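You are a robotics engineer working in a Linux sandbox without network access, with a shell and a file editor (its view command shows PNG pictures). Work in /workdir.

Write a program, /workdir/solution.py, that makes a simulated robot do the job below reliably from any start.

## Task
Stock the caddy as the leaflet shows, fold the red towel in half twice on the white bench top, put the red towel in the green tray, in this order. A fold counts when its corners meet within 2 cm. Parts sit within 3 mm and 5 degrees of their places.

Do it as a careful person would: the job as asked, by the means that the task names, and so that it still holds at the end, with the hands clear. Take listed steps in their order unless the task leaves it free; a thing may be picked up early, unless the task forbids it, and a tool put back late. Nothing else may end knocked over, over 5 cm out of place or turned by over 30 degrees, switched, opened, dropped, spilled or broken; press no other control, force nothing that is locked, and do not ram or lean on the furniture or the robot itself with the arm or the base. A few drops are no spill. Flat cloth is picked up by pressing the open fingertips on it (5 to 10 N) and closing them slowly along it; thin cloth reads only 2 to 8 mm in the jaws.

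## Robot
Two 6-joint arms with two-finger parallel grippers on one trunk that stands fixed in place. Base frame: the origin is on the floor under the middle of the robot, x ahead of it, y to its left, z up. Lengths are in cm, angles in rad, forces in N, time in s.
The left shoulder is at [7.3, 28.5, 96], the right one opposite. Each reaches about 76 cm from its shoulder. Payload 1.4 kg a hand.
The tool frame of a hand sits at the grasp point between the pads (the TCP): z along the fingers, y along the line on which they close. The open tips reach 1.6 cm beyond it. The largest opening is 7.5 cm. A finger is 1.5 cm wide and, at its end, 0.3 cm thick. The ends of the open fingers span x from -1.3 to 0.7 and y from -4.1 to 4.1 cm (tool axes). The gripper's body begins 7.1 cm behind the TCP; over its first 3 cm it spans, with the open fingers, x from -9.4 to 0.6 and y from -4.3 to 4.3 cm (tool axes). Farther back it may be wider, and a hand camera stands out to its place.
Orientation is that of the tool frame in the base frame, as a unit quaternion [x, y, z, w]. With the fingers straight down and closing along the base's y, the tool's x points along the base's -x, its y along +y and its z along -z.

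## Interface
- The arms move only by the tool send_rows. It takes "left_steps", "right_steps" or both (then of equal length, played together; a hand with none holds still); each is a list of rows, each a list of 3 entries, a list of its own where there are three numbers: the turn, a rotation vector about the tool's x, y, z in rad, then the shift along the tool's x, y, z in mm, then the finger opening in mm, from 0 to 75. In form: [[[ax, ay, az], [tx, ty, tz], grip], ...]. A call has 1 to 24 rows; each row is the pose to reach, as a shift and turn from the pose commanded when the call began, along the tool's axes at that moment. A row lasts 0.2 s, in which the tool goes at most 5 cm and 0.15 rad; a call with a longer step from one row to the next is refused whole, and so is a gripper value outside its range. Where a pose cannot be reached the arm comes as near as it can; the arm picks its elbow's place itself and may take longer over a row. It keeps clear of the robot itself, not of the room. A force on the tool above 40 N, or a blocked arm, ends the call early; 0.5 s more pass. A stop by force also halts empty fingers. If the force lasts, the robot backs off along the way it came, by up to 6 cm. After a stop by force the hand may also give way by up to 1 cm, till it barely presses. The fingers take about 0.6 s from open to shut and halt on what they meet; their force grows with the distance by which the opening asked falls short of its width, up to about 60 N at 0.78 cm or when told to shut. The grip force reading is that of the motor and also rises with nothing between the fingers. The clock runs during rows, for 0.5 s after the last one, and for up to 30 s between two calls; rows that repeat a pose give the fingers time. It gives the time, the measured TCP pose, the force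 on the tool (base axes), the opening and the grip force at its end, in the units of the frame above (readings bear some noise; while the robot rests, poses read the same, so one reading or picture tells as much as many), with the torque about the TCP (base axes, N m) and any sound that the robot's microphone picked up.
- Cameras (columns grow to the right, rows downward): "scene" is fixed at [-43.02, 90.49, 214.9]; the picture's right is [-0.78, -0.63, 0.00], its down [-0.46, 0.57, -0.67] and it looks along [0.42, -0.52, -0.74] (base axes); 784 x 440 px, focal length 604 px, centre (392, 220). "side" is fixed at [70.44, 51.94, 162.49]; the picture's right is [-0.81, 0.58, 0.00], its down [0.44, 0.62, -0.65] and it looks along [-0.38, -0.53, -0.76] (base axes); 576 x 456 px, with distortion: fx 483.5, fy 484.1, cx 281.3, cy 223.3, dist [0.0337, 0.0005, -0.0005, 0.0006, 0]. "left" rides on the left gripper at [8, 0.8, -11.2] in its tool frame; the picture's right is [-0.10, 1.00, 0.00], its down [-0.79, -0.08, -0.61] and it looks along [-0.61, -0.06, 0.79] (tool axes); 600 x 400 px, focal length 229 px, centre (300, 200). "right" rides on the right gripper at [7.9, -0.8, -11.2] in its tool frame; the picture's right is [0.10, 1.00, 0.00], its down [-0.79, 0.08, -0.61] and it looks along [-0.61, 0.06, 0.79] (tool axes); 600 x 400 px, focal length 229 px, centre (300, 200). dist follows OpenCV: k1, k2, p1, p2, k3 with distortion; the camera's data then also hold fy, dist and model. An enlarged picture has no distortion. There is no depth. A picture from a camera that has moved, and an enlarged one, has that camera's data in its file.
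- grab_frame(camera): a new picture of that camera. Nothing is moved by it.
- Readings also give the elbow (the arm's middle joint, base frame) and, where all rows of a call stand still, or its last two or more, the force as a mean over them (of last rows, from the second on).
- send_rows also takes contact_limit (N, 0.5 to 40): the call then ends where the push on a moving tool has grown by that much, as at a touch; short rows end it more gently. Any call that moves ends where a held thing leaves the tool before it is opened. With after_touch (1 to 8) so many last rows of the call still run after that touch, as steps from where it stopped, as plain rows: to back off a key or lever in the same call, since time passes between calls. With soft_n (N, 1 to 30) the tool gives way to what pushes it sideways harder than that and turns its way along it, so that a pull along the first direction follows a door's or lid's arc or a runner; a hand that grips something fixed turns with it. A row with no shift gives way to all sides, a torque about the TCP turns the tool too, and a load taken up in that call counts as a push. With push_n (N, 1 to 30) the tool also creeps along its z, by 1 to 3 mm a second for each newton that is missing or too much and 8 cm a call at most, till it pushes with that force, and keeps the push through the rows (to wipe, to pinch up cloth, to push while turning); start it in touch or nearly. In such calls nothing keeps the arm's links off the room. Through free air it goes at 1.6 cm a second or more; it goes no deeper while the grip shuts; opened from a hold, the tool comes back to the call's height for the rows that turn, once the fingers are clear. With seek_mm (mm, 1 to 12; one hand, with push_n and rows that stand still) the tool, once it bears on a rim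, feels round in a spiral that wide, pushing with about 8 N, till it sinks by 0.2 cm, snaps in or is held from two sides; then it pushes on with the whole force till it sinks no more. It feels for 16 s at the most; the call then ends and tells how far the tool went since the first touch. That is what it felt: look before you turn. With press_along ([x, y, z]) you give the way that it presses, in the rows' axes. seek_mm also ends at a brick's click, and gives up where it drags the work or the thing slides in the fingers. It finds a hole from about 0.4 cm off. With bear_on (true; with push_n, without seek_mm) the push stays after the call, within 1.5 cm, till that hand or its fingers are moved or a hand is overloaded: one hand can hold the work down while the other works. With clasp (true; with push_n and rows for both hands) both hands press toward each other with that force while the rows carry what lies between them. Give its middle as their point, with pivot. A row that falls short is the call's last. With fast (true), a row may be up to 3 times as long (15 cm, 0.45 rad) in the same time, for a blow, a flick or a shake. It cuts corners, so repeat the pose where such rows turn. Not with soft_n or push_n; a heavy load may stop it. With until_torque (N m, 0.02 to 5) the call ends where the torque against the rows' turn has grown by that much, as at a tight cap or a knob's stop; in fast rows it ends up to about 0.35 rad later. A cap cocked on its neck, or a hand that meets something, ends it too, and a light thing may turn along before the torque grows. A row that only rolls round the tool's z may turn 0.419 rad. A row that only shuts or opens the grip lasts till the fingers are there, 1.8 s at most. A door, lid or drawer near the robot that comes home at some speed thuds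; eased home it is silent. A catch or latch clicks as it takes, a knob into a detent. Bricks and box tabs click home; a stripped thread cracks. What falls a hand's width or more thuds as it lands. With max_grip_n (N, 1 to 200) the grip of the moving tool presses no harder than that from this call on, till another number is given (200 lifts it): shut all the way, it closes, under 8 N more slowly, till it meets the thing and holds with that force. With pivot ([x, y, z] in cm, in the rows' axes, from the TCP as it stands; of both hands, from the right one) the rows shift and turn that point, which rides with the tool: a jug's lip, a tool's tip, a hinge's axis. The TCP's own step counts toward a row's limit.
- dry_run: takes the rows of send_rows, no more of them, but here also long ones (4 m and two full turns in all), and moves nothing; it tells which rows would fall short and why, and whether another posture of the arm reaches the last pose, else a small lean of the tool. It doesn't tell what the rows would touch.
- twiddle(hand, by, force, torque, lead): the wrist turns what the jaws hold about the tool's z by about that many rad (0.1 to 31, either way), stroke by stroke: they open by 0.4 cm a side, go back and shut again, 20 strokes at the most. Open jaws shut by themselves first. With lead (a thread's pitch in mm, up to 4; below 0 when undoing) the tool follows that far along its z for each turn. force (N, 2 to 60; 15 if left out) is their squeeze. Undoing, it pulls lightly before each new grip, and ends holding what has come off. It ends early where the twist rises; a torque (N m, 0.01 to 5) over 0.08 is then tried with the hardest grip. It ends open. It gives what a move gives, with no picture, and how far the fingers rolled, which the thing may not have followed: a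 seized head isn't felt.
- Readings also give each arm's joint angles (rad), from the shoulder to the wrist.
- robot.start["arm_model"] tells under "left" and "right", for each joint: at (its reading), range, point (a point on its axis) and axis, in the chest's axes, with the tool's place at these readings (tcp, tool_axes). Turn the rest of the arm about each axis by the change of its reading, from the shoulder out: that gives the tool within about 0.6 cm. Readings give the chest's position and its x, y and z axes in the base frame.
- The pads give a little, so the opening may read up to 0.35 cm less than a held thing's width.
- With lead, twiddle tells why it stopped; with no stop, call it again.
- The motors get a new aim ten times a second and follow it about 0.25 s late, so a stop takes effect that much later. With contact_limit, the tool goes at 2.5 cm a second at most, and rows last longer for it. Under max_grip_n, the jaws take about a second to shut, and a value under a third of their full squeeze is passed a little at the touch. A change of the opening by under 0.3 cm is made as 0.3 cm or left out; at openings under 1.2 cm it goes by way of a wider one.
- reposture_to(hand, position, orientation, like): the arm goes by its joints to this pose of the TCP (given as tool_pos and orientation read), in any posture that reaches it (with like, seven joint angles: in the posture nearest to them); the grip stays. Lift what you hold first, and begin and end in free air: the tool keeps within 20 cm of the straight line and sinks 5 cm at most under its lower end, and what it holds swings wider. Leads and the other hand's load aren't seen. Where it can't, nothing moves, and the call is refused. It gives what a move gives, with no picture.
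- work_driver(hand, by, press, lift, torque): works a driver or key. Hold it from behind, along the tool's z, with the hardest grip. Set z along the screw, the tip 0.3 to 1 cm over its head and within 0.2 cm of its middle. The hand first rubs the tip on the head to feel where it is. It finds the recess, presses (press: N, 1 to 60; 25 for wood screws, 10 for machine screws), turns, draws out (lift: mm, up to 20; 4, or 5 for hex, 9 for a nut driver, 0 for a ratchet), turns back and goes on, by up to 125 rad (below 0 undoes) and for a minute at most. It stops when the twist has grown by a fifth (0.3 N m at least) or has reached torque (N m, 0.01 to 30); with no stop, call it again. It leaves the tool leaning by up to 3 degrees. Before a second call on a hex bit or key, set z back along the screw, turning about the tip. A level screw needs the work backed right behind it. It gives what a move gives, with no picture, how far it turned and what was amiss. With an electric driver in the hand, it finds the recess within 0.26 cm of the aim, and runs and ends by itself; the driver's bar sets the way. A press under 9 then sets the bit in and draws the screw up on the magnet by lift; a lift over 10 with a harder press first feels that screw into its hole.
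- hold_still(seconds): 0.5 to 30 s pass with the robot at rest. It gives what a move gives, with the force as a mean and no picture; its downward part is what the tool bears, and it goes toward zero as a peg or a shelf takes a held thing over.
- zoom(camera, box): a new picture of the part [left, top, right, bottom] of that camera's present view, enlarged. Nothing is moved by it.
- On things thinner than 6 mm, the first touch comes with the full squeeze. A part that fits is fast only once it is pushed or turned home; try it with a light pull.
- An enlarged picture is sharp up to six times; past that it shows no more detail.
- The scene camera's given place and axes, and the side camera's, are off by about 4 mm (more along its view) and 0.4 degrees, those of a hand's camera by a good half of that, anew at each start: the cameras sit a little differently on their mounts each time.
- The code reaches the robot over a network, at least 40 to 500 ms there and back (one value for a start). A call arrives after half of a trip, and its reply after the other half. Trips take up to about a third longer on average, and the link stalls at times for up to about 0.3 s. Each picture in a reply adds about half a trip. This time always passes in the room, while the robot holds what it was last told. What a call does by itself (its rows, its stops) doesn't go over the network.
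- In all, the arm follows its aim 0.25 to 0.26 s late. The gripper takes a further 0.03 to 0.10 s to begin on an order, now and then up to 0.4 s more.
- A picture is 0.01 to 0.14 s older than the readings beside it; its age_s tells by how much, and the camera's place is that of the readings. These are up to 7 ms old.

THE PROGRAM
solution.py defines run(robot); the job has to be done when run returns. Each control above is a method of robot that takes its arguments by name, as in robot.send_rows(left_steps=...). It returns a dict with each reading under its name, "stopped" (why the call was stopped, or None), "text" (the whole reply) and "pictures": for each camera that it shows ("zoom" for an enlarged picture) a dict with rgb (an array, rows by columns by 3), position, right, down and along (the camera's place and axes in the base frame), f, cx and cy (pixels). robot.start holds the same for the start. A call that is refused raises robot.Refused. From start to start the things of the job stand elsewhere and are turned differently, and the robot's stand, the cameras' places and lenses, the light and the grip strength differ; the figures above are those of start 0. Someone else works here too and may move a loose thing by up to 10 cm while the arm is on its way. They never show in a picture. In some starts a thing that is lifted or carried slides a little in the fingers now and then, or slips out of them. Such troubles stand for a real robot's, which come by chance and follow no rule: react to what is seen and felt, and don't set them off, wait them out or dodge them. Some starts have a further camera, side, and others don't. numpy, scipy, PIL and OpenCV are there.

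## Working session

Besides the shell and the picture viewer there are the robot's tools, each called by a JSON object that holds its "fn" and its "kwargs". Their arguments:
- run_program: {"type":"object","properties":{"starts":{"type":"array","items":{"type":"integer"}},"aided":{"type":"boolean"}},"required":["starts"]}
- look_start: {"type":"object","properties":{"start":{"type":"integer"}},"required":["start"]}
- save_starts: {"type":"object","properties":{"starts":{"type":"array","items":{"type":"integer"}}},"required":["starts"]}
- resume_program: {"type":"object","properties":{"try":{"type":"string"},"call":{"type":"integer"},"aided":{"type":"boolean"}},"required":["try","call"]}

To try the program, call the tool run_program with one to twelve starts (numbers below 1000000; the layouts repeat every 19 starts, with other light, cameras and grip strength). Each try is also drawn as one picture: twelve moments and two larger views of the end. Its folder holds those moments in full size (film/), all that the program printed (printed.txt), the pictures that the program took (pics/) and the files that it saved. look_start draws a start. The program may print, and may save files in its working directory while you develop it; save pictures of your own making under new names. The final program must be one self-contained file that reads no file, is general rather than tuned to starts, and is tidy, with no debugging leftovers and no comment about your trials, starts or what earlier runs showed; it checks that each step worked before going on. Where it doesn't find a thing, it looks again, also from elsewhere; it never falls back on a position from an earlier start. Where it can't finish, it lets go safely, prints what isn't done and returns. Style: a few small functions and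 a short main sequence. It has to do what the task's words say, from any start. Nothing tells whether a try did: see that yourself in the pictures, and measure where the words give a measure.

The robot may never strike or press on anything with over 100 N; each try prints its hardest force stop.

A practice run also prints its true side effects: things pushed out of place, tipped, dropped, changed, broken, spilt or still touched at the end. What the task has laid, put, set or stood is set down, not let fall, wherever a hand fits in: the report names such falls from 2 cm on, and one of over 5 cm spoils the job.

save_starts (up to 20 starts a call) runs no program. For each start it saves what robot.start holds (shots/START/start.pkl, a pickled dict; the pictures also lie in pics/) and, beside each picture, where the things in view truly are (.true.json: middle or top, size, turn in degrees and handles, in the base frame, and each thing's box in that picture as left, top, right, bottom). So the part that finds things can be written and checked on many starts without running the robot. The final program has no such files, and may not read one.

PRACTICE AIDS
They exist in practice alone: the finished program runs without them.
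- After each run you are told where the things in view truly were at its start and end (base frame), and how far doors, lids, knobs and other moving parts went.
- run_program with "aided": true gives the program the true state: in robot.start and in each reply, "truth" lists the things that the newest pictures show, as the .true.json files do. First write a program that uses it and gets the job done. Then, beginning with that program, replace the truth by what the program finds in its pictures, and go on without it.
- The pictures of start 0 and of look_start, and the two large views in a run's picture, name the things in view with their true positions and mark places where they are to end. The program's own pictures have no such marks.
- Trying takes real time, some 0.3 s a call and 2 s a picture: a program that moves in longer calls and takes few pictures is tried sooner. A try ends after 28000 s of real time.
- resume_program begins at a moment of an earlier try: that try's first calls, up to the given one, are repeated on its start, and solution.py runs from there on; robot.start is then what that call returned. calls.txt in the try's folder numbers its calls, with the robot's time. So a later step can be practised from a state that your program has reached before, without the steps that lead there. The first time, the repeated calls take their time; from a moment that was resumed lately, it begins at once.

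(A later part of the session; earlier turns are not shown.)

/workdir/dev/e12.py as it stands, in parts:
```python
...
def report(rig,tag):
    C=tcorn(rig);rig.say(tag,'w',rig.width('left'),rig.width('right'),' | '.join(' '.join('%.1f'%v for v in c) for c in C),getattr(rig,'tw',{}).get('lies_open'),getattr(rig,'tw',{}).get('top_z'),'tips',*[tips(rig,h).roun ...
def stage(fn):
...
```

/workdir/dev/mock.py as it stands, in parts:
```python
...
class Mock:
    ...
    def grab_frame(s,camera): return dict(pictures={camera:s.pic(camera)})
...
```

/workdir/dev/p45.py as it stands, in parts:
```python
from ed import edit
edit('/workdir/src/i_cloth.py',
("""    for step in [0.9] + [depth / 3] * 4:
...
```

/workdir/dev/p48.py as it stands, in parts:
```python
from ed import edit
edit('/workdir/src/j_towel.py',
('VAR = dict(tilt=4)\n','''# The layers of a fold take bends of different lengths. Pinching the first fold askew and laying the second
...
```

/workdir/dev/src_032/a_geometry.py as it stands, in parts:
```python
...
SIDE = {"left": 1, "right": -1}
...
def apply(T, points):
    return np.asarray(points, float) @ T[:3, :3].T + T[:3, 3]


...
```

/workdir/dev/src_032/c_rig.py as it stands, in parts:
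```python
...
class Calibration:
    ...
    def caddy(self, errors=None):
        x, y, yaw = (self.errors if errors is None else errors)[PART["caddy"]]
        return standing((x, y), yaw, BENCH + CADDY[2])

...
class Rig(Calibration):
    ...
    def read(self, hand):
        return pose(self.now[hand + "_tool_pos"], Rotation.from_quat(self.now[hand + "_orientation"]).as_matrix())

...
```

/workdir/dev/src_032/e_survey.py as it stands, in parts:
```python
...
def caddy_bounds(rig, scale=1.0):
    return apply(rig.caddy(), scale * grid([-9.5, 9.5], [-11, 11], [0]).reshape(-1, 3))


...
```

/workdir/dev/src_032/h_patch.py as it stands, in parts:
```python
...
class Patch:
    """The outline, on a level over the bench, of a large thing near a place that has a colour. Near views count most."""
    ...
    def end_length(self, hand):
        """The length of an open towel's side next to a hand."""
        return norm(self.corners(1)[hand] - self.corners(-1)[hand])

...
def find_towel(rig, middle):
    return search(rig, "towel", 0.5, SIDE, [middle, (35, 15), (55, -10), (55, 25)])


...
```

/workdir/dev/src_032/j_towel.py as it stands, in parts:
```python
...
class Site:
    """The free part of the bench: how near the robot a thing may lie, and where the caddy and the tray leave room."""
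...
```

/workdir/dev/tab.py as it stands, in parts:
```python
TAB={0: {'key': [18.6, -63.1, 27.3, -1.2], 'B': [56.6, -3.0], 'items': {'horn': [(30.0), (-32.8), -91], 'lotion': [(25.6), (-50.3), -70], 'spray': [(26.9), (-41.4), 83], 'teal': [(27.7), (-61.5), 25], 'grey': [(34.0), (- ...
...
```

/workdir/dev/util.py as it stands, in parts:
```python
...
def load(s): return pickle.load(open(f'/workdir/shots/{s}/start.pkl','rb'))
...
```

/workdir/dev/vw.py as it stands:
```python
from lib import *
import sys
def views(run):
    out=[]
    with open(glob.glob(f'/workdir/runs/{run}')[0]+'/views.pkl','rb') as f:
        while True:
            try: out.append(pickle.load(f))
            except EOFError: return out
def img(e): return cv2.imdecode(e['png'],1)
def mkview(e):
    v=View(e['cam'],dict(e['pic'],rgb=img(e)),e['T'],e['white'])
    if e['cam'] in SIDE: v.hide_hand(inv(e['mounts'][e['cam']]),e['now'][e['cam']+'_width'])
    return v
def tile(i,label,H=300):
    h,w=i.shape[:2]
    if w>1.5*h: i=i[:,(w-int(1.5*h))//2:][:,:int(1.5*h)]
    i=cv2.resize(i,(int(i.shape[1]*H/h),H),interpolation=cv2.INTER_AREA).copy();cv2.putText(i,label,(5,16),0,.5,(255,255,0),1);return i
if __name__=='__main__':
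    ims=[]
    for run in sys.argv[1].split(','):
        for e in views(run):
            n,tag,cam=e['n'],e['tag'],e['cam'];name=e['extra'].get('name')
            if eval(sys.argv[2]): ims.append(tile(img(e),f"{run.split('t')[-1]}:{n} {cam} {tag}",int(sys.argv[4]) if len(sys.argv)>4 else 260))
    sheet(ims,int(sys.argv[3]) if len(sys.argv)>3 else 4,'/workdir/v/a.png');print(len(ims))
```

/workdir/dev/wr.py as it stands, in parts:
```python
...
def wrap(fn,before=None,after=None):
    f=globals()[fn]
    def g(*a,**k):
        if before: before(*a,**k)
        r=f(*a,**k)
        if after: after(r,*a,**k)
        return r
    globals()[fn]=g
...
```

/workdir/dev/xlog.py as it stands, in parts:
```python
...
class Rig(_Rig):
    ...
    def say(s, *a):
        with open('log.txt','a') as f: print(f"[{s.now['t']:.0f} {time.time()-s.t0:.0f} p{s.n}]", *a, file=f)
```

```bash
cd /workdir/dev; cat lib.py | head -20; cat > q60.py <<'E'
from vw import *
import re
from multiprocessing import Pool
def one(d):
    out=[]
    try: V=views(d.split('/')[-1])
    except Exception: return out
    i=0
    while i<len(V)-1:
        e=V[i]
        if e['tag']=='after fold_open' and V[i+1]['tag']==e['tag'] and (i==0 or V[i-1]['tag']!=e['tag']):
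            t=[t for t in (e['truth'] or [])+(V[i+1]['truth'] or []) if t['name']=='red towel']
            if t:
                C=np.array(t[0]['own_corners'])
                try:
                    P=Patch([mkview(e),mkview(V[i+1])],'towel',0.5,C.mean(0)[:2]-(7,0))
                    L=sorted(range(4),key=lambda k:-C[k,1]);l=sorted(L[:2],key=lambda k:C[k,2]);r=sorted(L[2:],key=lambda k:C[k,2])
                    out.append((d[-12:],P.outline,P.size,P.area,P.yaw,C[l[1],:2]-C[l[0],:2],C[r[1],:2]-C[r[0],:2],[P.end_length(h) for h in SIDE],C))
                except Failed: pass
        i+=1
    return out
if __name__=='__main__':
    D=sorted(sum([glob.glob(f'/workdir/runs/{r}_*') for r in sys.argv[1].split(',')],[]))
    R=sum(Pool(4).map(one,D),[]);pickle.dump(R,open('strips.pkl','wb'))
    for n,o,s,a,y,fl,fr,el,C in R: print(n,'size %.1f %.1f'%tuple(s),'a %.0f'%a,'L F %.1f %.1f w %.1f'%(*fl,el[0]),'| R F %.1f %.1f w %.1f'%(*fr,el[1]))
E
nproc; ls -d ../runs/02[0-9]_* | cut -c9-11 | uniq -c | tr '\n' ' '; time python3 q60.py 028,029,030
```

```text
import glob
from util import load,truth,sheet,pic,pickle,Image,json
for _f in sorted(glob.glob('/workdir/src/[a-y]_*.py')): exec(compile(open(_f).read(),_f,'exec'))
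np.set_printoptions(precision=2,suppress=True,linewidth=170)
def camT(c): return pose(c['position'],Rotation.from_matrix(np.stack([c['right'],c['down'],c['along']],1)).as_matrix())
def bench_of(s): return np.array([t for t in truth(s) if t['name']=='white bench top'][0]['top'])
def draw(view,outline,T,k=1,im=None,col=(0,255,0)):
    if im is None: im=cv2.resize(view.rgb.astype(np.uint8),None,fx=k,fy=k,interpolation=cv2.INTER_CUBIC)
    for c,P,N in outline(apply(inv(T),view.T[:3,3])):
        for p in view.project(apply(T,P[:,0])): cv2.circle(im,tuple(np.clip(np.rint((p*k-.5)*8),-1e6,1e6).astype(int)),6,col if c else (255,255,255),-1,cv2.LINE_AA,3)
    return im
ORDER=['horn','lotion','spray','teal','grey','pink','green','blue','yellow']
def true_items(s):
    """true start places by colour name (union over the cameras' lists)"""
    best=max((truth(s,c) for c in ('scene','side','right','left')),key=lambda T:sum(t['name'].split()[-1] in('horn','bottle','can','block','stick') for t in T))
    T=[t for t in best if t['name'].split()[-1] in('horn','bottle','can','block','stick')]
    assert len(T)==9,s
    return {n:standing(t['centre'],t['yaw']+90) for n,t in zip(ORDER,T)}
def rd(r,h): return pose(r[h+'_tool_pos'],Rotation.from_quat(r[h+'_orientation']).as_matrix())
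class FakeRobot:
2
      1 020       1 021      12 022       1 023      12 024       1 025       1 026       1 027      12 028      12 029 028_start171 size 16.0 42.3 a 611 L F 0.5 -0.1 w 14.9 | R F 0.1 0.3 w 13.9
028_start172 size 15.6 42.9 a 611 L F -1.3 1.0 w 13.6 | R F 0.8 1.1 w 13.2
028_start176 size 15.7 42.3 a 620 L F 0.7 0.3 w 15.0 | R F -0.8 -0.6 w 14.2
028_start178 size 15.2 43.2 a 606 L F -1.2 1.5 w 13.6 | R F -0.2 1.3 w 13.6
028_start180 size 15.9 42.4 a 609 L F 0.6 0.4 w 14.6 | R F 0.5 0.5 w 13.8
028_start181 size 16.0 42.0 a 611 L F 0.6 -0.1 w 14.8 | R F 0.6 0.4 w 13.9
028_start184 size 15.9 42.4 a 618 L F 0.4 0.7 w 14.9 | R F 0.6 0.6 w 14.3
028_start186 size 14.9 43.1 a 618 L F -1.8 1.4 w 13.6 | R F 0.8 1.5 w 13.2
028_start187 size 16.0 42.4 a 615 L F 0.9 0.3 w 14.8 | R F 0.6 0.6 w 14.2
028_start188 size 15.7 42.6 a 615 L F 0.8 0.6 w 14.4 | R F -0.3 0.8 w 13.2
028_start189 size 15.7 42.3 a 604 L F 0.9 0.5 w 14.6 | R F 0.9 0.3 w 14.5
029_start191 size 16.2 42.2 a 609 L F 0.8 0.1 w 14.9 | R F 0.3 0.4 w 13.9
029_start192 size 16.2 42.5 a 605 L F 0.5 0.2 w 14.9 | R F 0.5 0.4 w 14.2
029_start193 size 16.1 42.1 a 614 L F 0.9 0.2 w 14.9 | R F 0.5 0.5 w 14.2
029_start194 size 15.9 42.5 a 622 L F 0.7 0.4 w 14.9 | R F 0.8 0.8 w 14.3
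029_start196 size 15.9 42.3 a 619 L F 1.1 -0.1 w 14.8 | R F 0.4 0.5 w 14.4
029_start197 size 15.8 42.5 a 617 L F 0.8 0.2 w 14.8 | R F 0.7 0.3 w 14.3
029_start198 size 15.8 42.2 a 620 L F 0.7 0.3 w 14.9 | R F 0.6 0.6 w 14.0
029_start201 size 15.8 42.5 a 621 L F 0.6 0.4 w 15.0 | R F 0.6 0.7 w 13.9
029_start202 size 15.8 42.1 a 613 L F 1.2 0.2 w 15.0 | R F 0.4 0.4 w 13.9
029_start204 size 15.8 41.8 a 610 L F 0.6 -0.1 w 14.9 | R F 0.5 0.5 w 14.0
029_start205 size 15.7 41.9 a 618 L F 1.2 0.3 w 15.2 | R F 0.6 0.6 w 13.8
029_start207 size 16.0 42.4 a 617 L F 0.6 0.4 w 14.9 | R F 0.5 0.7 w 14.0
030_start209 size 16.1 42.4 a 618 L F 0.7 -0.2 w 14.8 | R F 0.6 0.5 w 14.3
030_start210 size 16.4 42.0 a 609 L F 0.7 -0.1 w 14.8 | R F 0.4 0.4 w 14.0
030_start211 size 15.9 42.5 a 608 L F 0.6 0.3 w 14.9 | R F 0.5 0.4 w 14.2
030_start214 size 15.9 41.9 a 615 L F 0.9 0.0 w 14.8 | R F 0.5 0.5 w 14.2
030_start216 size 15.8 42.5 a 620 L F 0.9 0.0 w 14.8 | R F 0.5 0.5 w 14.3
030_start218 size 15.6 42.5 a 609 L F 1.0 0.0 w 14.9 | R F 0.6 0.4 w 14.0
030_start219 size 15.7 42.0 a 618 L F 1.0 0.1 w 15.1 | R F 0.8 0.4 w 14.0
030_start222 size 16.1 42.0 a 616 L F 0.7 0.1 w 14.9 | R F 0.2 0.1 w 14.5
030_start224 size 15.6 42.5 a 620 L F 1.1 0.2 w 14.8 | R F 0.6 0.5 w 14.0
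030_start225 size 15.8 42.1 a 617 L F 0.8 -0.1 w 14.6 | R F 0.5 0.4 w 14.3
030_start227 size 16.1 42.4 a 617 L F 0.9 0.2 w 14.6 | R F 0.0 0.3 w 14.2
real	0m4.213s
user	0m4.942s
sys	0m1.901s
```

```bash
cd /workdir/dev; cat > q61.py <<'E'
from vw import *
from multiprocessing import Pool
def sp(C): return max(norm((a-b)[:2]) for a in C for b in C)
def one(d):
    out=[]
    try: V=views(d.split('/')[-1])
    except Exception: return out
    for i,e in enumerate(V):
        t=[t for t in (e['truth'] or []) if t['name']=='red towel']
        if not t: continue
        C=np.array(t[0]['own_corners']);m=np.array(t[0]['centre'][:2])
        try:
            if e['tag']=='after fold_strip' and V[i-1]['tag']!=e['tag']:
                P=Patch([mkview(e),mkview(V[i+1])],'towel',0.5,m);out.append(('F2',d[-12:],P,C))
            if e['tag']=='lay_in_tray' and (i==len(V)-1 or V[i+1]['tag']!=e['tag']):
                P=Patch([mkview(e)],'towel',1.8,m);out.append(('END',d[-12:],P,C))
        except Failed: pass
    return [(k,n,P.outline,P.size,P.area,P.yaw,[P.end_length(h) for h in SIDE],C) for k,n,P,C in out]
if __name__=='__main__':
    D=sorted(sum([glob.glob(f'/workdir/runs/{r}_*') for r in sys.argv[1].split(',')],[]))
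    R=sum(Pool(2).map(one,D),[]);pickle.dump(R,open('packets.pkl','wb'))
    for K in ('F2','END'):
        for k,n,o,s,a,y,el,C in sorted([r for r in R if r[0]==K],key=lambda r:sp(r[-1])): print(k,n[:3],n[-3:],'sp %.1f'%sp(C),'size %.1f %.1f'%tuple(s),'fill %.3f'%(a/s.prod()),'ends %.1f %.1f'%tuple(el))
E
python3 q61.py 028,029,030 | paste - - 
```

```text
F2 029 207 sp 0.9 size 16.0 21.3 fill 0.936 ends 15.6 15.0	F2 029 198 sp 1.0 size 15.7 21.2 fill 0.935 ends 15.1 14.9
F2 029 194 sp 1.1 size 15.6 21.5 fill 0.941 ends 15.4 14.9	F2 029 193 sp 1.1 size 15.8 21.1 fill 0.941 ends 15.2 14.8
F2 028 171 sp 1.1 size 15.6 21.6 fill 0.937 ends 15.0 14.9	F2 030 219 sp 1.1 size 15.5 20.6 fill 0.942 ends 14.9 14.8
F2 028 187 sp 1.2 size 15.6 21.5 fill 0.925 ends 14.6 15.1	F2 030 211 sp 1.2 size 15.9 21.9 fill 0.912 ends 15.2 14.4
F2 030 227 sp 1.2 size 15.9 21.4 fill 0.920 ends 14.6 15.4	F2 030 209 sp 1.2 size 15.7 21.8 fill 0.910 ends 14.4 15.0
F2 028 184 sp 1.2 size 15.6 21.4 fill 0.940 ends 15.0 15.1	F2 030 210 sp 1.3 size 16.0 21.4 fill 0.900 ends 14.8 14.6
F2 029 196 sp 1.3 size 15.6 21.5 fill 0.941 ends 14.8 14.8	F2 029 201 sp 1.3 size 15.5 21.5 fill 0.927 ends 14.6 14.8
F2 028 176 sp 1.4 size 15.5 21.5 fill 0.945 ends 14.5 15.5	F2 029 202 sp 1.4 size 15.5 21.2 fill 0.937 ends 15.0 15.0
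F2 029 205 sp 1.4 size 15.7 21.1 fill 0.937 ends 15.4 14.5	F2 029 204 sp 1.4 size 15.6 21.1 fill 0.932 ends 14.8 15.1
F2 030 224 sp 1.4 size 15.6 21.8 fill 0.917 ends 14.4 15.0	F2 028 181 sp 1.5 size 16.1 21.2 fill 0.928 ends 15.7 14.9
F2 030 214 sp 1.5 size 15.6 20.9 fill 0.936 ends 14.6 15.0	F2 029 197 sp 1.5 size 15.8 21.6 fill 0.931 ends 14.6 14.9
F2 030 218 sp 1.5 size 15.6 21.5 fill 0.936 ends 15.0 15.2	F2 029 191 sp 1.5 size 15.6 21.4 fill 0.930 ends 14.7 14.7
F2 028 172 sp 1.6 size 16.1 21.2 fill 0.944 ends 14.8 15.0	F2 030 222 sp 1.6 size 15.7 21.4 fill 0.923 ends 13.9 15.2
F2 028 189 sp 1.6 size 16.0 21.7 fill 0.923 ends 15.0 14.8	F2 029 192 sp 1.6 size 16.1 21.5 fill 0.940 ends 15.1 15.4
F2 028 180 sp 1.6 size 16.0 21.8 fill 0.930 ends 15.7 14.4	F2 030 225 sp 1.6 size 15.4 21.3 fill 0.931 ends 14.6 14.8
F2 030 216 sp 2.0 size 15.6 21.6 fill 0.913 ends 14.4 14.9	F2 028 178 sp 2.0 size 16.1 21.1 fill 0.941 ends 15.0 15.1
F2 028 186 sp 2.7 size 16.5 21.4 fill 0.901 ends 13.9 15.5	END 030 210 sp 1.1 size 15.4 21.1 fill 0.936 ends 19.8 20.2
END 030 209 sp 1.3 size 15.2 21.3 fill 0.940 ends 19.7 20.0	END 028 171 sp 1.4 size 15.0 21.8 fill 0.961 ends 21.2 19.6
END 030 219 sp 1.4 size 14.9 21.6 fill 0.936 ends 20.1 18.7	END 030 227 sp 1.4 size 15.4 20.9 fill 0.930 ends 20.6 18.9
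END 029 198 sp 1.4 size 15.6 21.2 fill 0.931 ends 19.9 20.0	END 028 187 sp 1.5 size 15.1 21.1 fill 0.938 ends 20.8 19.4
END 030 224 sp 1.5 size 15.1 21.2 fill 0.934 ends 20.0 19.5	END 030 225 sp 1.6 size 15.3 21.3 fill 0.933 ends 20.8 20.2
END 029 194 sp 1.6 size 15.4 21.1 fill 0.953 ends 19.2 20.4	END 030 211 sp 1.6 size 16.2 20.9 fill 0.925 ends 19.6 19.4
END 029 207 sp 1.6 size 15.6 21.1 fill 0.942 ends 19.6 20.2	END 030 214 sp 1.7 size 15.2 21.2 fill 0.953 ends 20.5 20.3
END 030 216 sp 1.7 size 15.1 21.4 fill 0.943 ends 20.0 20.5	END 028 184 sp 1.7 size 15.5 21.3 fill 0.942 ends 20.8 19.7
END 028 176 sp 1.8 size 15.0 22.1 fill 0.936 ends 20.8 19.4	END 029 205 sp 1.8 size 15.2 21.4 fill 0.954 ends 20.2 19.9
END 028 189 sp 1.8 size 15.6 20.8 fill 0.957 ends 19.6 20.3	END 030 218 sp 1.9 size 15.3 22.1 fill 0.936 ends 21.7 19.6
END 029 197 sp 1.9 size 14.9 21.8 fill 0.948 ends 21.4 19.1	END 029 193 sp 1.9 size 15.4 21.0 fill 0.942 ends 20.2 19.0
END 029 204 sp 2.0 size 15.2 21.7 fill 0.954 ends 21.1 20.5	END 028 180 sp 2.2 size 16.0 21.0 fill 0.933 ends 20.0 19.3
END 028 181 sp 2.2 size 15.6 21.2 fill 0.954 ends 19.8 20.2	END 030 222 sp 2.2 size 15.4 22.5 fill 0.932 ends 22.1 20.4
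END 029 196 sp 2.2 size 15.3 21.9 fill 0.950 ends 21.5 19.9	END 029 202 sp 2.3 size 15.1 21.5 fill 0.943 ends 21.0 19.7
END 029 201 sp 2.3 size 14.8 21.4 fill 0.946 ends 21.4 19.6	END 029 192 sp 2.5 size 16.0 21.7 fill 0.936 ends 20.6 19.6
END 029 191 sp 2.5 size 15.7 20.7 fill 0.912 ends 19.6 19.9	END 028 172 sp 2.5 size 15.1 21.5 fill 0.948 ends 20.8 19.6
END 028 178 sp 2.7 size 15.2 21.2 fill 0.954 ends 20.4 19.6	END 028 186 sp 3.6 size 15.3 22.5 fill 0.951 ends 22.0 20.7
```

```bash
cd /workdir/dev; cat ../runs/032_start242/printed.txt; ls ../runs/032_start242 ../runs/032_start242/film; grep -h "lay_in_tray" -A22 ../runs/030_start222/log.txt | tail -24 | cut -c1-210
```

```text
Done: the caddy is stocked and the towel lies folded in the tray.
../runs/032_start242:
calls.txt
film
film.png
pics
printed.txt
solution.py

../runs/032_start242/film:
00_0s.png
01_26s.png
02_55s.png
03_89s.png
04_116s.png
05_146s.png
06_185s.png
07_230s.png
08_285s.png
09_393s.png
10_485s.png
11_597s.png
[819 2410 p102] > lay_in_tray
[824 2417 p105] TRAY [-0.29  0.61] [22.32 29.76] 0.0 True
[827 2420 p106]   nip [35.55  9.97] [ 0.01 -1.  ] rel [-7.76 -0.17]
[834 2434 p106]   press left 1.7/0 | 0.9/1 | 0.7/5 | 0.7/8 | 0.6/11
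[838 2449 p106]   nipped w 1.22 7.49 42.6 7.7 75.1 | 43.6 7.7 76.5 | 42.3 8.0 76.4 | 43.5 4.9 79.9 0.22 80.1 tips [36.2  3.9 74.7]
[843 2464 p106]   carried w 1.17 7.49 42.9 -4.9 96.6 | 43.2 -4.9 98.1 | 42.1 -4.6 97.7 | 42.2 -7.0 101.6 0.08 101.6 tips [35.8 -7.6 95.9]
[848 2482 p106]   carried w 1.12 7.49 49.3 50.2 98.8 | 50.5 51.4 99.9 | 49.2 49.7 100.4 | 52.2 50.5 103.4 0.07 103.6 tips [51.9 43.7 99. ]
[850 2491 p106]   carried w 1.12 7.49 49.3 50.7 92.5 | 50.3 51.8 93.5 | 49.0 49.9 94.4 | 52.2 51.1 97.0 0.08 97.3 tips [51.8 44.1 92.9]
[853 2513 p106]   carried w 1.12 7.49 35.5 49.8 79.3 | 36.5 51.2 80.6 | 35.2 49.2 81.2 | 37.9 50.6 84.3 0.2 84.7 tips [38.3 43.6 80.2]
[855 2520 p106]   carried w 1.09 7.49 31.1 50.7 74.7 | 30.8 51.5 76.1 | 29.8 49.6 76.8 | 31.5 51.3 80.0 0.23 80.7 tips [33.1 44.2 76.4]
[862 2537 p107] <lay_in_tray w 7.49 7.49 30.9 51.5 74.7 | 30.3 52.3 75.3 | 28.7 51.3 75.6 | 30.2 51.6 76.3 0.26 78.3 tips
[862 2537 p107] END 2.2 (0.9 -0.2 0.7) (0.3 0.6 1.3) (-1.3 -0.4 1.6) (0.2 -0.1 2.3) K [-8.54  8.8 ]
[862 2537 p107] DONE
```

```bash
cd /workdir/dev; cat > q62.py <<'E'
import re,glob,numpy as np
np.set_printoptions(precision=2,suppress=True,linewidth=170)
def get(run,key):
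    o=[]
    for d in sorted(glob.glob(f'../runs/{run}_*')):
        for l in open(d+'/log.txt'):
            if '] '+key+' ' in l: o.append(np.array(re.findall(r'\((\S+) (\S+) \S+\)',l)[:4],float))
    return np.array(o)
for run in ('029','030'):
    F,E=get(run,'F2'),get(run,'END');F=np.stack([-F[...,1],F[...,0]],-1)
    print(run,'F2 mean',F.mean(0).ravel(),'sd',F.std(0).ravel());print('   END mean',E.mean(0).ravel(),'sd',E.std(0).ravel());D=E-F;print('   D mean',D.mean(0).ravel(),'sd',D.std(0).ravel())
    for i in range(4):
        for j in range(i): d=E[:,j]-E[:,i];print('      ',j,i,d.mean(0),d.std(0),'len %.2f max %.2f'%(np.linalg.norm(d,axis=1).mean(),np.linalg.norm(d,axis=1).max()))
E
python3 q62.py; diff <(sed -n '/^def lay_packet/,/^def lay_in_tray/p' ../runs/029_start191/solution.py) <(sed -n '/^def lay_packet/,/^def lay_in_tray/p' ../src/j_towel.py)
```

```text
029 F2 mean [ 0.12 -0.45 -0.06  0.4  -0.61  0.15  0.53 -0.14] sd [0.14 0.19 0.1  0.15 0.18 0.16 0.2  0.19]
   END mean [ 0.79 -0.71 -0.4   0.02 -0.72  0.25  0.29  0.42] sd [0.34 0.2  0.21 0.42 0.33 0.27 0.21 0.28]
   D mean [ 0.67 -0.26 -0.34 -0.38 -0.11  0.1  -0.24  0.56] sd [0.27 0.27 0.17 0.38 0.24 0.26 0.17 0.24]
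       0 1 [ 1.19 -0.72] [0.35 0.47] len 1.48 max 2.28
       0 2 [ 1.51 -0.96] [0.57 0.42] len 1.87 max 2.50
       1 2 [ 0.32 -0.23] [0.53 0.64] len 0.79 max 1.70
       0 3 [ 0.5  -1.13] [0.53 0.37] len 1.35 max 2.12
       1 3 [-0.69 -0.4 ] [0.3  0.69] len 0.92 max 2.51
       2 3 [-1.01 -0.17] [0.36 0.25] len 1.05 max 1.55
030 F2 mean [-0.12 -0.24 -0.15  0.64 -0.44 -0.06  0.72 -0.3 ] sd [0.21 0.16 0.18 0.17 0.25 0.2  0.18 0.17]
   END mean [ 0.5  -0.49 -0.42  0.34 -0.59 -0.05  0.53  0.2 ] sd [0.22 0.21 0.34 0.23 0.34 0.21 0.23 0.25]
   D mean [ 0.62 -0.25 -0.27 -0.3  -0.15  0.01 -0.19  0.5 ] sd [0.18 0.13 0.2  0.1  0.14 0.16 0.12 0.12]
       0 1 [ 0.92 -0.83] [0.34 0.18] len 1.26 max 1.70
       0 2 [ 1.09 -0.44] [0.5 0.4] len 1.24 max 2.21
       1 2 [0.17 0.39] [0.66 0.42] len 0.77 max 1.89
       0 3 [-0.03 -0.69] [0.39 0.43] len 0.84 max 1.63
       1 3 [-0.95  0.14] [0.51 0.47] len 1.10 max 1.79
       2 3 [-1.12 -0.25] [0.32 0.21] len 1.16 max 1.57
1c1
< def lay_packet(rig, end, yaw, floor):
---
> def lay_packet(rig, end, yaw):
4,7c4,8
<     way = [(19.5, 24.5, 0), (19, 18.1, 0), (14, 12.2, -8), (7.1, 6.3, -20), (2.5, 3.4, -28), (0, 1.8, -28)]
<     stages = [over(end + ahead * along, floor + lift, yaw + 90, lean) for ahead, lift, lean in way]
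<     carry(rig, [over((tips(rig, "left")[:2] + end + 16 * along) / 2, 26, (yaw + 90) / 2, 0), stages[0]], 12)
<     carry(rig, stages[1:], 8)
---
>     way = [(19.5, 24.9, 0), (19, 18.5, 0), (14, 12.6, -8), (7.1, 6.7, -20), (2.5, 3.8, -28), (0, 2.2, -28)]
>     stages = [in_left(end + ahead * along, lift, yaw + 90, lean) for ahead, lift, lean in way]
>     carry(rig, [in_left((tips(rig, "left")[:2] + end + 16 * along) / 2, 26, (yaw + 90) / 2, 0), stages[0]], 12)
>     for part in (stages[:2], stages[2:4], stages[4:]):
>         carry(rig, part, 8)
```

```bash
cd /workdir/dev; cat res.py; cat ed.py; for s in 218 214; do tail -n 32 ../runs/030_start$s/calls.txt | tr '\n' ';' | sed 's/send_rows/sr/g'; echo; grep -E "> lay_in|TRAY|F2|nipped" ../runs/030_start$s/log.txt | cut -c1-170; done
```

```text
import json,fcntl,glob
def _views(run):
    out=[]
    with open(f'/workdir/runs/{run}/views.pkl','rb') as f:
        while True:
            try: out.append(pickle.load(f))
            except EOFError: return out
def pop(t):
    with open('/workdir/dev/queue.json','r+') as f:
        fcntl.flock(f,fcntl.LOCK_EX);Q=json.load(f);k=[i for i,q in enumerate(Q) if abs(q['t']-t)<1.5][0];q=Q.pop(k);f.seek(0);f.truncate();json.dump(Q,f)
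    return q
def resume(robot):
    q=pop(robot.start['t']);e=min(_views(q['src']),key=lambda e:abs(e['now']['t']-q['t']))
    robot.start['pictures']={c:robot.grab_frame(camera=c)['pictures'][c] for c in ('scene','left','right')}
    rig=Rig(robot);rig.errors,rig.doubt,rig.mounts=e['errors'],e['doubt'],e['mounts']
    rig.whites={v['cam']:v['white'] for v in _views(q['src'])};s=q['start']%19
    rig.off=e['extra']['off'];rig.extra=dict(off=rig.off);rig.B=apply(rig.off,[*TAB[s]['B'],74])[:2];rig.trayc=rig.B+[-17,36]
    rig.var=q['var'];VAR.update(rig.var);rig.say('RESUME',q)
    site=Site.__new__(Site);site.right=caddy_bounds(rig)[:,1].max();site.left=min(rig.trayc[1]-11.2,site.right+52);site.y=(site.left+site.right)/2;site.near=max(rig.B[0]-34.5,24.5);site.spreads=1;site.middle=np.array([site.near+14.6,site.y]);site.tried=None
    return rig,site,tcorn(rig)[:,:2].mean(0) if 'truth' in rig.now else np.array([site.near+14,site.y])
def run(robot):
    rig,site,m=resume(robot)
    try:
        for step in rig.var['steps']:
            cloth=find_towel(rig,m);m=globals()[step](rig,site,cloth)
    except Exception: rig.say(traceback.format_exc())
def edit(p,*pairs):
    s=open(p).read()
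    for a,b in pairs:
        if isinstance(a,tuple):
            i=s.index(a[0]);j=s.index(a[1],i) if a[1] else len(s);s=s[:i]+b+s[j:]
        else:
            assert s.count(a)==1,(p,a,s.count(a));s=s.replace(a,b)
    open(p,'w').write(s)
384 561.6 s sr;385 563.9 s sr;386 564.2 s grab_frame;387 564.5 s grab_frame;388 566.9 s sr;389 567.1 s grab_frame;390 568.6 s sr;391 568.9 s grab_frame;392 570.4 s sr;393 570.6 s grab_frame;394 573.6 s sr;395 573.8 s grab_frame;396 576.7 s sr;397 578.1 s sr;398 579.2 s sr;399 580.1 s sr;400 581.1 s sr;401 582.0 s sr;402 582.9 s sr;403 586.2 s sr;404 587.2 s sr;405 591.5 s sr;406 597.1 s sr;407 598.8 s sr;408 602.0 s sr;409 603.7 s sr;410 605.3 s sr;411 606.8 s sr;412 609.1 s sr;413 612.1 s sr;414 612.3 s grab_frame;415 614.0 s sr;
[415 782 p62] TRAY [-0.88  0.69] [22.2  29.52] 0.0 True
[544 1194 p79]   nipped w 7.46 0.92 47.2 30.0 74.3 | 48.1 30.0 75.4 | 47.3 -11.3 75.3 | 46.6 -11.7 74.3 0.49 76.6 tips [40.9 -7.8 74.4]
[562 1257 p80] F2 1.5 (-0.5 -0.0 0.3) (0.5 -0.1 1.1) (0.3 0.8 1.9) (-0.2 -0.6 2.2) dT [0.05 0.15]
[564 1263 p82] > lay_in_tray
[570 1273 p85] TRAY [-0.89  0.61] [22.25 29.54] -0.5 True
[587 1329 p86]   nipped w 1.11 7.46 46.4 6.7 74.8 | 47.2 7.3 75.6 | 46.7 7.7 75.9 | 47.6 5.0 79.4 0.22 79.7 tips [40.4  4.2 74.7]
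403 654.9 s sr;404 657.2 s sr;405 659.8 s sr;406 660.2 s grab_frame;407 660.8 s grab_frame;408 663.8 s sr;409 664.2 s grab_frame;410 665.7 s sr;411 666.1 s grab_frame;412 667.7 s sr;413 668.0 s grab_frame;414 671.3 s sr;415 671.7 s grab_frame;416 674.8 s sr;417 676.4 s sr;418 677.7 s sr;419 678.8 s sr;420 679.9 s sr;421 681.0 s sr;422 684.9 s sr;423 686.0 s sr;424 690.5 s sr;425 696.2 s sr;426 698.1 s sr;427 701.6 s sr;428 703.5 s sr;429 705.1 s sr;430 706.8 s sr;431 709.3 s sr;432 712.5 s sr;433 712.9 s grab_frame;434 714.6 s sr;
[492 999 p69] TRAY [-0.1   0.35] [22.32 30.  ] 0.0 True
[638 1467 p84]   nipped w 7.49 0.68 44.0 29.4 74.3 | 44.9 29.3 75.3 | 44.4 -11.5 74.8 | 43.8 -12.0 74.3 0.49 77.5 tips [38.5 -8.4 74.3]
[657 1560 p85] F2 1.5 (-0.3 0.2 0.3) (0.7 0.2 1.2) (-0.0 0.4 1.9) (-0.3 -0.9 2.2) dT [-0.35 -0.45]
[660 1568 p87] > lay_in_tray
[668 1580 p90] TRAY [-0.04  0.32] [22.37 29.92] -0.5 True
[686 1627 p91]   nipped w 1.25 7.49 42.2 6.3 74.3 | 42.9 7.0 74.8 | 42.9 6.8 75.7 | 42.7 5.3 80.3 0.22 80.3 tips [37.1  3.7 74.7]
```

```bash
cd /workdir/dev; cat > res2.py <<'E'
import json,fcntl,glob
def _views(run):
    out=[]
    with open(f'/workdir/runs/{run}/views.pkl','rb') as f:
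        while True:
            try: out.append(pickle.load(f))
            except EOFError: return out
def pop(t):
    with open('/workdir/dev/queue.json','r+') as f:
        fcntl.flock(f,fcntl.LOCK_EX);Q=json.load(f);k=[i for i,q in enumerate(Q) if abs(q['t']-t)<1.5][0];q=Q.pop(k);f.seek(0);f.truncate();json.dump(Q,f)
    return q
def resume(robot):
    q=pop(robot.start['t']);VS=_views(q['src']);e=min(VS,key=lambda e:abs(e['now']['t']-q['t']))
    robot.start['pictures']={c:robot.grab_frame(camera=c)['pictures'][c] for c in ('left','right')}
    rig=Rig(robot);rig.errors,rig.doubt,rig.mounts=e['errors'],e['doubt'],e['mounts']
    rig.whites={v['cam']:v['white'] for v in VS};s=int(q['src'].split('start')[1])%19
    rig.off=e['extra']['off'];rig.extra=dict(off=rig.off);rig.B=apply(rig.off,[*TAB[s]['B'],74])[:2];rig.trayc=rig.B+[-17,36]
    rig.var={k:v for k,v in q.items() if k not in('t','src','steps','code')};rig.say('RESUME',q['src'],rig.var)
    code=open('/workdir/src/i_cloth.py').read()+open('/workdir/src/j_towel.py').read()
    for a,b in q['code']:
        assert code.count(a)==1,a
        code=code.replace(a,b)
    exec(code,globals())
    for fn in ('spread','fetch','fold_open','fold_strip','lay_in_tray'): stage(fn)
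    wrap('nip',None,lambda r,rig,*a:report(rig,'  nipped'));wrap('carry',None,_cb)
    site=Site.__new__(Site);site.right=caddy_bounds(rig)[:,1].max();site.left=min(rig.trayc[1]-11.2,site.right+52);site.y=(site.left+site.right)/2;site.near=max(rig.B[0]-34,np.clip(rig.caddy()[0,3]-18.5,24.5,27.5));site.spreads=4;site.middle=np.array([site.near+14.6,site.y]);site.tried=None
    rig.tw=[t for t in e['truth'] if t['name']=='red towel'][0]
    return rig,site,np.array(rig.tw['centre'][:2]),q
def run(robot):
    rig,site,m,q=resume(robot)
    try:
        for step in q['steps']:
            cloth=find_towel(rig,m);m=globals()[step](rig,site,cloth)
    except Exception: rig.say(traceback.format_exc())
E
cat > mkq.py <<'E'
import json
def queue(src,t,steps,variants):
    code=open('/workdir/src/i_cloth.py').read()+open('/workdir/src/j_towel.py').read()
    for n,c in variants.items():
        for a,b in c: assert code.count(a)==1,(n,a,code.count(a))
    json.dump([dict(src=src,t=t,steps=steps,name=n,code=c) for n,c in variants.items()],open('/workdir/dev/queue.json','w'))
LAY="[(19.5, 24.9, 0), (19, 18.5, 0), (14, 12.6, -8), (7.1, 6.7, -20), (2.5, 3.8, -28), (0, 2.2, -28)]"
def lay(*leans,way=None):
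    w=way or eval(LAY);return (LAY,str([(a,l,n) for (a,l,_),n in zip(w,leans)]))
def niplean(a): return ('"left", cloth, 1.5, 12,','"left", cloth, 1.5, %s,'%a)
E
cat > rd.sh <<'E'
for r in "$@"; do for d in /workdir/runs/${r}_*; do echo -n "$r "; grep -E "\] (RESUME|F1|F2|END|FAIL|Trace)" $d/log.txt | sed -E 's/^\[[^]]*\] //; s/RESUME [^ ]* //; s/F1 \{.*\}/F1/; s/ K \[.*//; s/.name.: //' | cut -c1-130 | tr '\n' ' '; echo; done; done
E
python3 -c "
from mkq import *
queue('030_start214',660.8,['lay_in_tray'],dict(base=[],pre25=[lay(25,25,10,-15,-28,-28)],lean15=[lay(0,0,-4,-10,-15,-15)],nip20=[niplean(20)],nip5=[niplean(5)]))"
cd ..; dev/build.sh dev/xlog.py dev/tab.py dev/wr.py dev/e12.py dev/res2.py
```

```text
2012 solution.py
```

{"fn": "resume_program", "kwargs": {"try": "030_start214", "call": 407, "aided": true}}

```text
start 214: the program ran to its end; ended at 717 s after 32 calls; force stops 0; side effects: none; picture: runs/035_start214/film.png
truly, at the start (base frame, cm): signal horn middle [38.7, -37.9, 80.2], turned -164.0 degrees; sun lotion bottle middle [38.5, -25.9, 80.0], turned 5.0 degrees; sting spray can middle [44.7, -14.1, 79.4], turned 69.0 degrees; lesson wax block middle [30.8, -43.3, 76.7], turned 36.0 degrees; lesson wax block middle [35.2, -52.4, 76.7], turned 139.0 degrees; face zinc stick middle [49.6, -49.6, 77.5], turned -108.0 degrees; face zinc stick middle [33.3, -15.6, 77.5], turned -74.0 degrees; face zinc stick middle [27.7, -24.2, 77.5], turned 27.0 degrees; face zinc stick middle [32.7, -25.5, 77.5], turned 79.0 degrees; red towel middle [43.8, 1.0, 75.9], its own corners [[32.8, 6.3, 74.3], [47.3, 5.9, 74.3], [58.4, -0.4, 76.7], [34.2, -13.5, 74.3]], 35% lying open; white bench top top [61.6, 7.0, 74.0], turned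 -90.0 degrees; green tray top [44.6, 43.0, 74.4], turned -90.0 degrees; lesson caddy middle [53.1, -30.5, 75.5], turned -90.0 degrees
truly, at the end (base frame, cm): signal horn middle [59.2, -23.6, 81.0], turned -94.0 degrees; sun lotion bottle middle [59.1, -30.5, 80.8], turned -6.0 degrees; sting spray can middle [59.2, -37.4, 80.2], turned 39.0 degrees; lesson wax block middle [53.0, -25.6, 77.5], turned -90.0 degrees; lesson wax block middle [52.9, -35.5, 77.5], turned 91.0 degrees; face zinc stick middle [47.2, -22.5, 78.3], turned -37.0 degrees; face zinc stick middle [47.2, -27.9, 78.3], turned -53.0 degrees; face zinc stick middle [47.2, -33.1, 78.3], turned 27.0 degrees; face zinc stick middle [47.2, -38.6, 78.3], turned 59.0 degrees; red towel middle [44.4, 43.6, 75.6], its own corners [[35.8, 50.6, 74.7], [34.5, 51.6, 75.1], [34.4, 51.0, 75.8], [35.5, 51.0, 76.5]], 26% lying open; white bench top top [61.6, 7.0, 74.0], turned -90.0 degrees; green tray top [44.6, 43.0, 74.4], turned -90.0 degrees; green tray middle [44.6, 43.0, 76.0], turned -90.0 degrees; lesson caddy middle [53.1, -30.5, 75.5], turned -90.0 degrees
```

```bash
cd /workdir/dev; bash rd.sh 035; cat ../runs/035*/printed.txt | tail; cut -c1-170 ../runs/035*/log.txt
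```

```text
035 {'base'} END 1.6 (0.8 -0.4 0.7) (-0.6 0.5 1.1) (-0.6 -0.1 1.8) (0.5 -0.0 2.5) 
[661 0 p0] RESUME 030_start214 {'name': 'base'}
[663 5 p2] SEE area 307 [15.61 21.01] yaw 89.3 [37.79 -0.27] True flat False [14.8, 15.0] far [0.26 0.06] [  1.2  -19.94]
[663 5 p2] > lay_in_tray
[671 19 p5] TRAY [-0.04  0.33] [22.32 30.  ] 0.0 True
[690 80 p6]   nipped w 1.22 7.49 42.7 6.9 74.6 | 43.6 7.3 76.6 | 43.4 6.5 77.7 | 43.8 5.0 79.4 0.22 79.8 tips [37.5  3.5 74.7]
[695 100 p6]   carried w 1.18 7.49 42.6 -4.8 95.7 | 43.1 -4.6 98.5 | 42.7 -5.4 99.5 | 42.7 -7.1 101.1 0.07 101.1 tips [36.9 -7.9 95.8]
[701 130 p6]   carried w 1.14 7.49 53.9 49.0 96.9 | 53.4 50.0 99.4 | 53.8 49.7 100.5 | 55.4 50.1 102.8 0.07 103.0 tips [57.1 43.5 98.5]
[702 138 p6]   carried w 1.14 7.49 54.3 49.3 91.3 | 53.7 50.3 93.9 | 54.2 50.0 94.9 | 55.8 50.5 97.0 0.08 97.3 tips [57.5 43.9 92.9]
[706 151 p6]   carried w 1.14 7.49 40.1 48.4 78.4 | 39.9 49.6 80.6 | 40.4 49.4 81.5 | 42.0 50.1 83.7 0.2 84.2 tips [44.1 43.4 80. ]
[708 159 p6]   carried w 1.1 7.49 35.2 49.2 74.7 | 34.4 50.0 76.3 | 34.6 49.8 77.2 | 35.6 50.6 79.6 0.23 80.4 tips [38.7 44.  76.4]
[717 182 p7] <lay_in_tray w 7.49 7.49 35.0 50.6 74.7 | 33.7 51.6 75.1 | 33.6 51.0 75.8 | 34.7 51.0 76.5 0.26 78.0 tips
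[717 182 p7] END 1.6 (0.8 -0.4 0.7) (-0.6 0.5 1.1) (-0.6 -0.1 1.8) (0.5 -0.0 2.5) K [-9.59  8.03]
```

{"fn": "resume_program", "kwargs": {"try": "030_start214", "call": 407, "aided": true}}

```text
start 214: the program ran to its end; ended at 716 s after 31 calls; force stops 0; side effects: none; picture: runs/036_start214/film.png
truly, at the start (base frame, cm): signal horn middle [38.7, -37.9, 80.2], turned -164.0 degrees; sun lotion bottle middle [38.5, -25.9, 80.0], turned 5.0 degrees; sting spray can middle [44.7, -14.1, 79.4], turned 69.0 degrees; lesson wax block middle [30.8, -43.3, 76.7], turned 36.0 degrees; lesson wax block middle [35.2, -52.4, 76.7], turned 139.0 degrees; face zinc stick middle [49.6, -49.6, 77.5], turned -108.0 degrees; face zinc stick middle [33.3, -15.6, 77.5], turned -74.0 degrees; face zinc stick middle [27.7, -24.2, 77.5], turned 27.0 degrees; face zinc stick middle [32.7, -25.5, 77.5], turned 79.0 degrees; red towel middle [43.8, 1.0, 75.9], its own corners [[32.8, 6.3, 74.3], [47.3, 5.9, 74.3], [58.4, -0.4, 76.7], [34.2, -13.5, 74.3]], 35% lying open; white bench top top [61.6, 7.0, 74.0], turned -90.0 degrees; green tray top [44.6, 43.0, 74.4], turned -90.0 degrees; lesson caddy middle [53.1, -30.5, 75.5], turned -90.0 degrees
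truly, at the end (base frame, cm): signal horn middle [59.2, -23.6, 81.0], turned -94.0 degrees; sun lotion bottle middle [59.1, -30.5, 80.8], turned -6.0 degrees; sting spray can middle [59.2, -37.4, 80.2], turned 39.0 degrees; lesson wax block middle [53.0, -25.6, 77.5], turned -90.0 degrees; lesson wax block middle [52.9, -35.5, 77.5], turned 91.0 degrees; face zinc stick middle [47.2, -22.5, 78.3], turned -37.0 degrees; face zinc stick middle [47.2, -27.9, 78.3], turned -53.0 degrees; face zinc stick middle [47.2, -33.1, 78.3], turned 27.0 degrees; face zinc stick middle [47.2, -38.6, 78.3], turned 59.0 degrees; red towel middle [44.5, 43.9, 75.7], its own corners [[39.8, 48.2, 74.7], [34.1, 50.5, 74.8], [34.0, 49.8, 75.3], [35.2, 50.6, 76.4]], 26% lying open; white bench top top [61.6, 7.0, 74.0], turned -90.0 degrees; green tray top [44.6, 43.0, 74.4], turned -90.0 degrees; green tray middle [44.6, 43.0, 76.0], turned -90.0 degrees; lesson caddy middle [53.1, -30.5, 75.5], turned -90.0 degrees
```

{"fn": "resume_program", "kwargs": {"try": "030_start214", "call": 407, "aided": true}}

```text
start 214: the program ran to its end; ended at 717 s after 31 calls; force stops 0; side effects: none; picture: runs/037_start214/film.png
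truly, at the start (base frame, cm): signal horn middle [38.7, -37.9, 80.2], turned -164.0 degrees; sun lotion bottle middle [38.5, -25.9, 80.0], turned 5.0 degrees; sting spray can middle [44.7, -14.1, 79.4], turned 69.0 degrees; lesson wax block middle [30.8, -43.3, 76.7], turned 36.0 degrees; lesson wax block middle [35.2, -52.4, 76.7], turned 139.0 degrees; face zinc stick middle [49.6, -49.6, 77.5], turned -108.0 degrees; face zinc stick middle [33.3, -15.6, 77.5], turned -74.0 degrees; face zinc stick middle [27.7, -24.2, 77.5], turned 27.0 degrees; face zinc stick middle [32.7, -25.5, 77.5], turned 79.0 degrees; red towel middle [43.8, 1.0, 75.9], its own corners [[32.8, 6.3, 74.3], [47.3, 5.9, 74.3], [58.4, -0.4, 76.7], [34.2, -13.5, 74.3]], 35% lying open; white bench top top [61.6, 7.0, 74.0], turned -90.0 degrees; green tray top [44.6, 43.0, 74.4], turned -90.0 degrees; lesson caddy middle [53.1, -30.5, 75.5], turned -90.0 degrees
truly, at the end (base frame, cm): signal horn middle [59.2, -23.6, 81.0], turned -94.0 degrees; sun lotion bottle middle [59.1, -30.5, 80.8], turned -6.0 degrees; sting spray can middle [59.2, -37.4, 80.2], turned 39.0 degrees; lesson wax block middle [53.0, -25.6, 77.5], turned -90.0 degrees; lesson wax block middle [52.9, -35.5, 77.5], turned 91.0 degrees; face zinc stick middle [47.2, -22.5, 78.3], turned -37.0 degrees; face zinc stick middle [47.2, -27.9, 78.3], turned -53.0 degrees; face zinc stick middle [47.2, -33.1, 78.3], turned 27.0 degrees; face zinc stick middle [47.2, -38.6, 78.3], turned 59.0 degrees; red towel middle [43.8, 43.6, 75.6], its own corners [[35.1, 50.6, 74.7], [33.6, 51.6, 75.1], [33.9, 51.1, 76.1], [35.1, 51.3, 76.5]], 26% lying open; white bench top top [61.6, 7.0, 74.0], turned -90.0 degrees; green tray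 top [44.6, 43.0, 74.4], turned -90.0 degrees; green tray middle [44.6, 43.0, 76.0], turned -90.0 degrees; lesson caddy middle [53.1, -30.5, 75.5], turned -90.0 degrees
```

{"fn": "resume_program", "kwargs": {"try": "030_start214", "call": 407, "aided": true}}

```text
start 214: the program ran to its end; ended at 779 s after 82 calls; force stops 3, the hardest at 40 N; side effects: none; picture: runs/038_start214/film.png
truly, at the start (base frame, cm): signal horn middle [38.7, -37.9, 80.2], turned -164.0 degrees; sun lotion bottle middle [38.5, -25.9, 80.0], turned 5.0 degrees; sting spray can middle [44.7, -14.1, 79.4], turned 69.0 degrees; lesson wax block middle [30.8, -43.3, 76.7], turned 36.0 degrees; lesson wax block middle [35.2, -52.4, 76.7], turned 139.0 degrees; face zinc stick middle [49.6, -49.6, 77.5], turned -108.0 degrees; face zinc stick middle [33.3, -15.6, 77.5], turned -74.0 degrees; face zinc stick middle [27.7, -24.2, 77.5], turned 27.0 degrees; face zinc stick middle [32.7, -25.5, 77.5], turned 79.0 degrees; red towel middle [43.8, 1.0, 75.9], its own corners [[32.8, 6.3, 74.3], [47.3, 5.9, 74.3], [58.4, -0.4, 76.7], [34.2, -13.5, 74.3]], 35% lying open; white bench top top [61.6, 7.0, 74.0], turned -90.0 degrees; green tray top [44.6, 43.0, 74.4], turned -90.0 degrees; lesson caddy middle [53.1, -30.5, 75.5], turned -90.0 degrees
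truly, at the end (base frame, cm): signal horn middle [59.2, -23.6, 81.0], turned -94.0 degrees; sun lotion bottle middle [59.1, -30.5, 80.8], turned -6.0 degrees; sting spray can middle [59.2, -37.4, 80.2], turned 39.0 degrees; lesson wax block middle [53.0, -25.6, 77.5], turned -90.0 degrees; lesson wax block middle [52.9, -35.5, 77.5], turned 91.0 degrees; face zinc stick middle [47.2, -22.5, 78.3], turned -37.0 degrees; face zinc stick middle [47.2, -27.9, 78.3], turned -53.0 degrees; face zinc stick middle [47.2, -33.1, 78.3], turned 27.0 degrees; face zinc stick middle [47.2, -38.6, 78.3], turned 59.0 degrees; red towel middle [37.7, 9.6, 75.2], its own corners [[43.4, 19.3, 74.3], [44.7, 19.4, 75.0], [44.7, 20.1, 75.6], [45.0, 19.1, 76.1]], 26% lying open; white bench top top [61.6, 7.0, 74.0], turned -90.0 degrees; green tray top [44.6, 43.0, 74.4], turned -90.0 degrees; green tray middle [44.6, 43.0, 76.0], turned -90.0 degrees; lesson caddy middle [53.1, -30.5, 75.5], turned -90.0 degrees
```

```bash
cd /workdir/dev; bash rd.sh 036 037 038; grep -h -E "nipped|carried" ../runs/03[678]*/log.txt | cut -c1-150 | awk 'NR%6==1||NR%6==2||NR%6==0'
```

```text
036 {'pre25'} END 6.1 (4.0 -1.6 0.7) (-1.7 0.7 0.8) (-1.8 0.0 1.3) (-0.6 0.8 2.4) 
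037 {'lean15'} END 1.8 (0.7 -0.5 0.7) (-0.8 0.4 1.1) (-0.5 -0.1 2.1) (0.7 0.2 2.5) 
038 {'nip20'} FAIL lay_in_tray the fingers do not get hold of the folded towel w 7.49 7.49 42.6 19.3 74.3 | 43.9 19.4 75.0 | 43.9 20.1 75.6 | 44 Traceback (most recent call last): 
[689 66 p6]   nipped w 1.22 7.49 42.3 6.2 74.3 | 42.9 7.0 74.7 | 42.8 6.9 75.5 | 42.7 5.5 80.2 0.22 80.2 tips [37.1  3.8 74.7]
[693 89 p6]   carried w 1.18 7.49 42.0 -5.7 95.4 | 42.0 -4.1 96.2 | 42.2 -4.5 98.1 | 41.3 -6.2 102.6 0.09 102.6 tips [36.6 -7.3 96.5]
[706 157 p6]   carried w 1.1 7.49 39.1 48.3 74.6 | 34.7 48.6 74.7 | 35.3 49.2 76.2 | 35.5 50.2 80.6 0.23 80.8 tips [38.7 44.1 76.4]
[690 74 p6]   nipped w 1.18 7.49 41.9 7.7 74.6 | 43.6 7.7 76.8 | 43.4 6.7 78.4 | 43.9 5.0 79.6 0.22 80.0 tips [37.3  3.7 74.8]
[694 96 p6]   carried w 1.18 7.49 42.5 -4.0 96.4 | 43.1 -3.8 98.9 | 42.8 -5.0 100.4 | 43.0 -6.8 101.6 0.08 101.6 tips [36.8 -7.5 96.2]
[707 171 p6]   carried w 1.1 7.49 34.4 49.4 74.7 | 33.5 50.0 77.0 | 34.5 50.1 78.6 | 36.2 50.9 79.9 0.23 80.9 tips [38.  44.  76.3]
[697 86 p6]   nipped w 0.91 7.49 43.0 9.8 74.3 | 43.6 9.8 75.9 | 43.4 9.7 77.0 | 43.2 8.1 78.3 0.24 78.3 tips [37.1  7.  75. ]
[734 197 p9]   nipped w 0.84 7.49 42.5 13.1 74.7 | 43.2 12.6 76.1 | 43.6 13.0 77.1 | 44.2 11.4 78.5 0.24 78.9 tips [37.6  9.4 75.1]
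```

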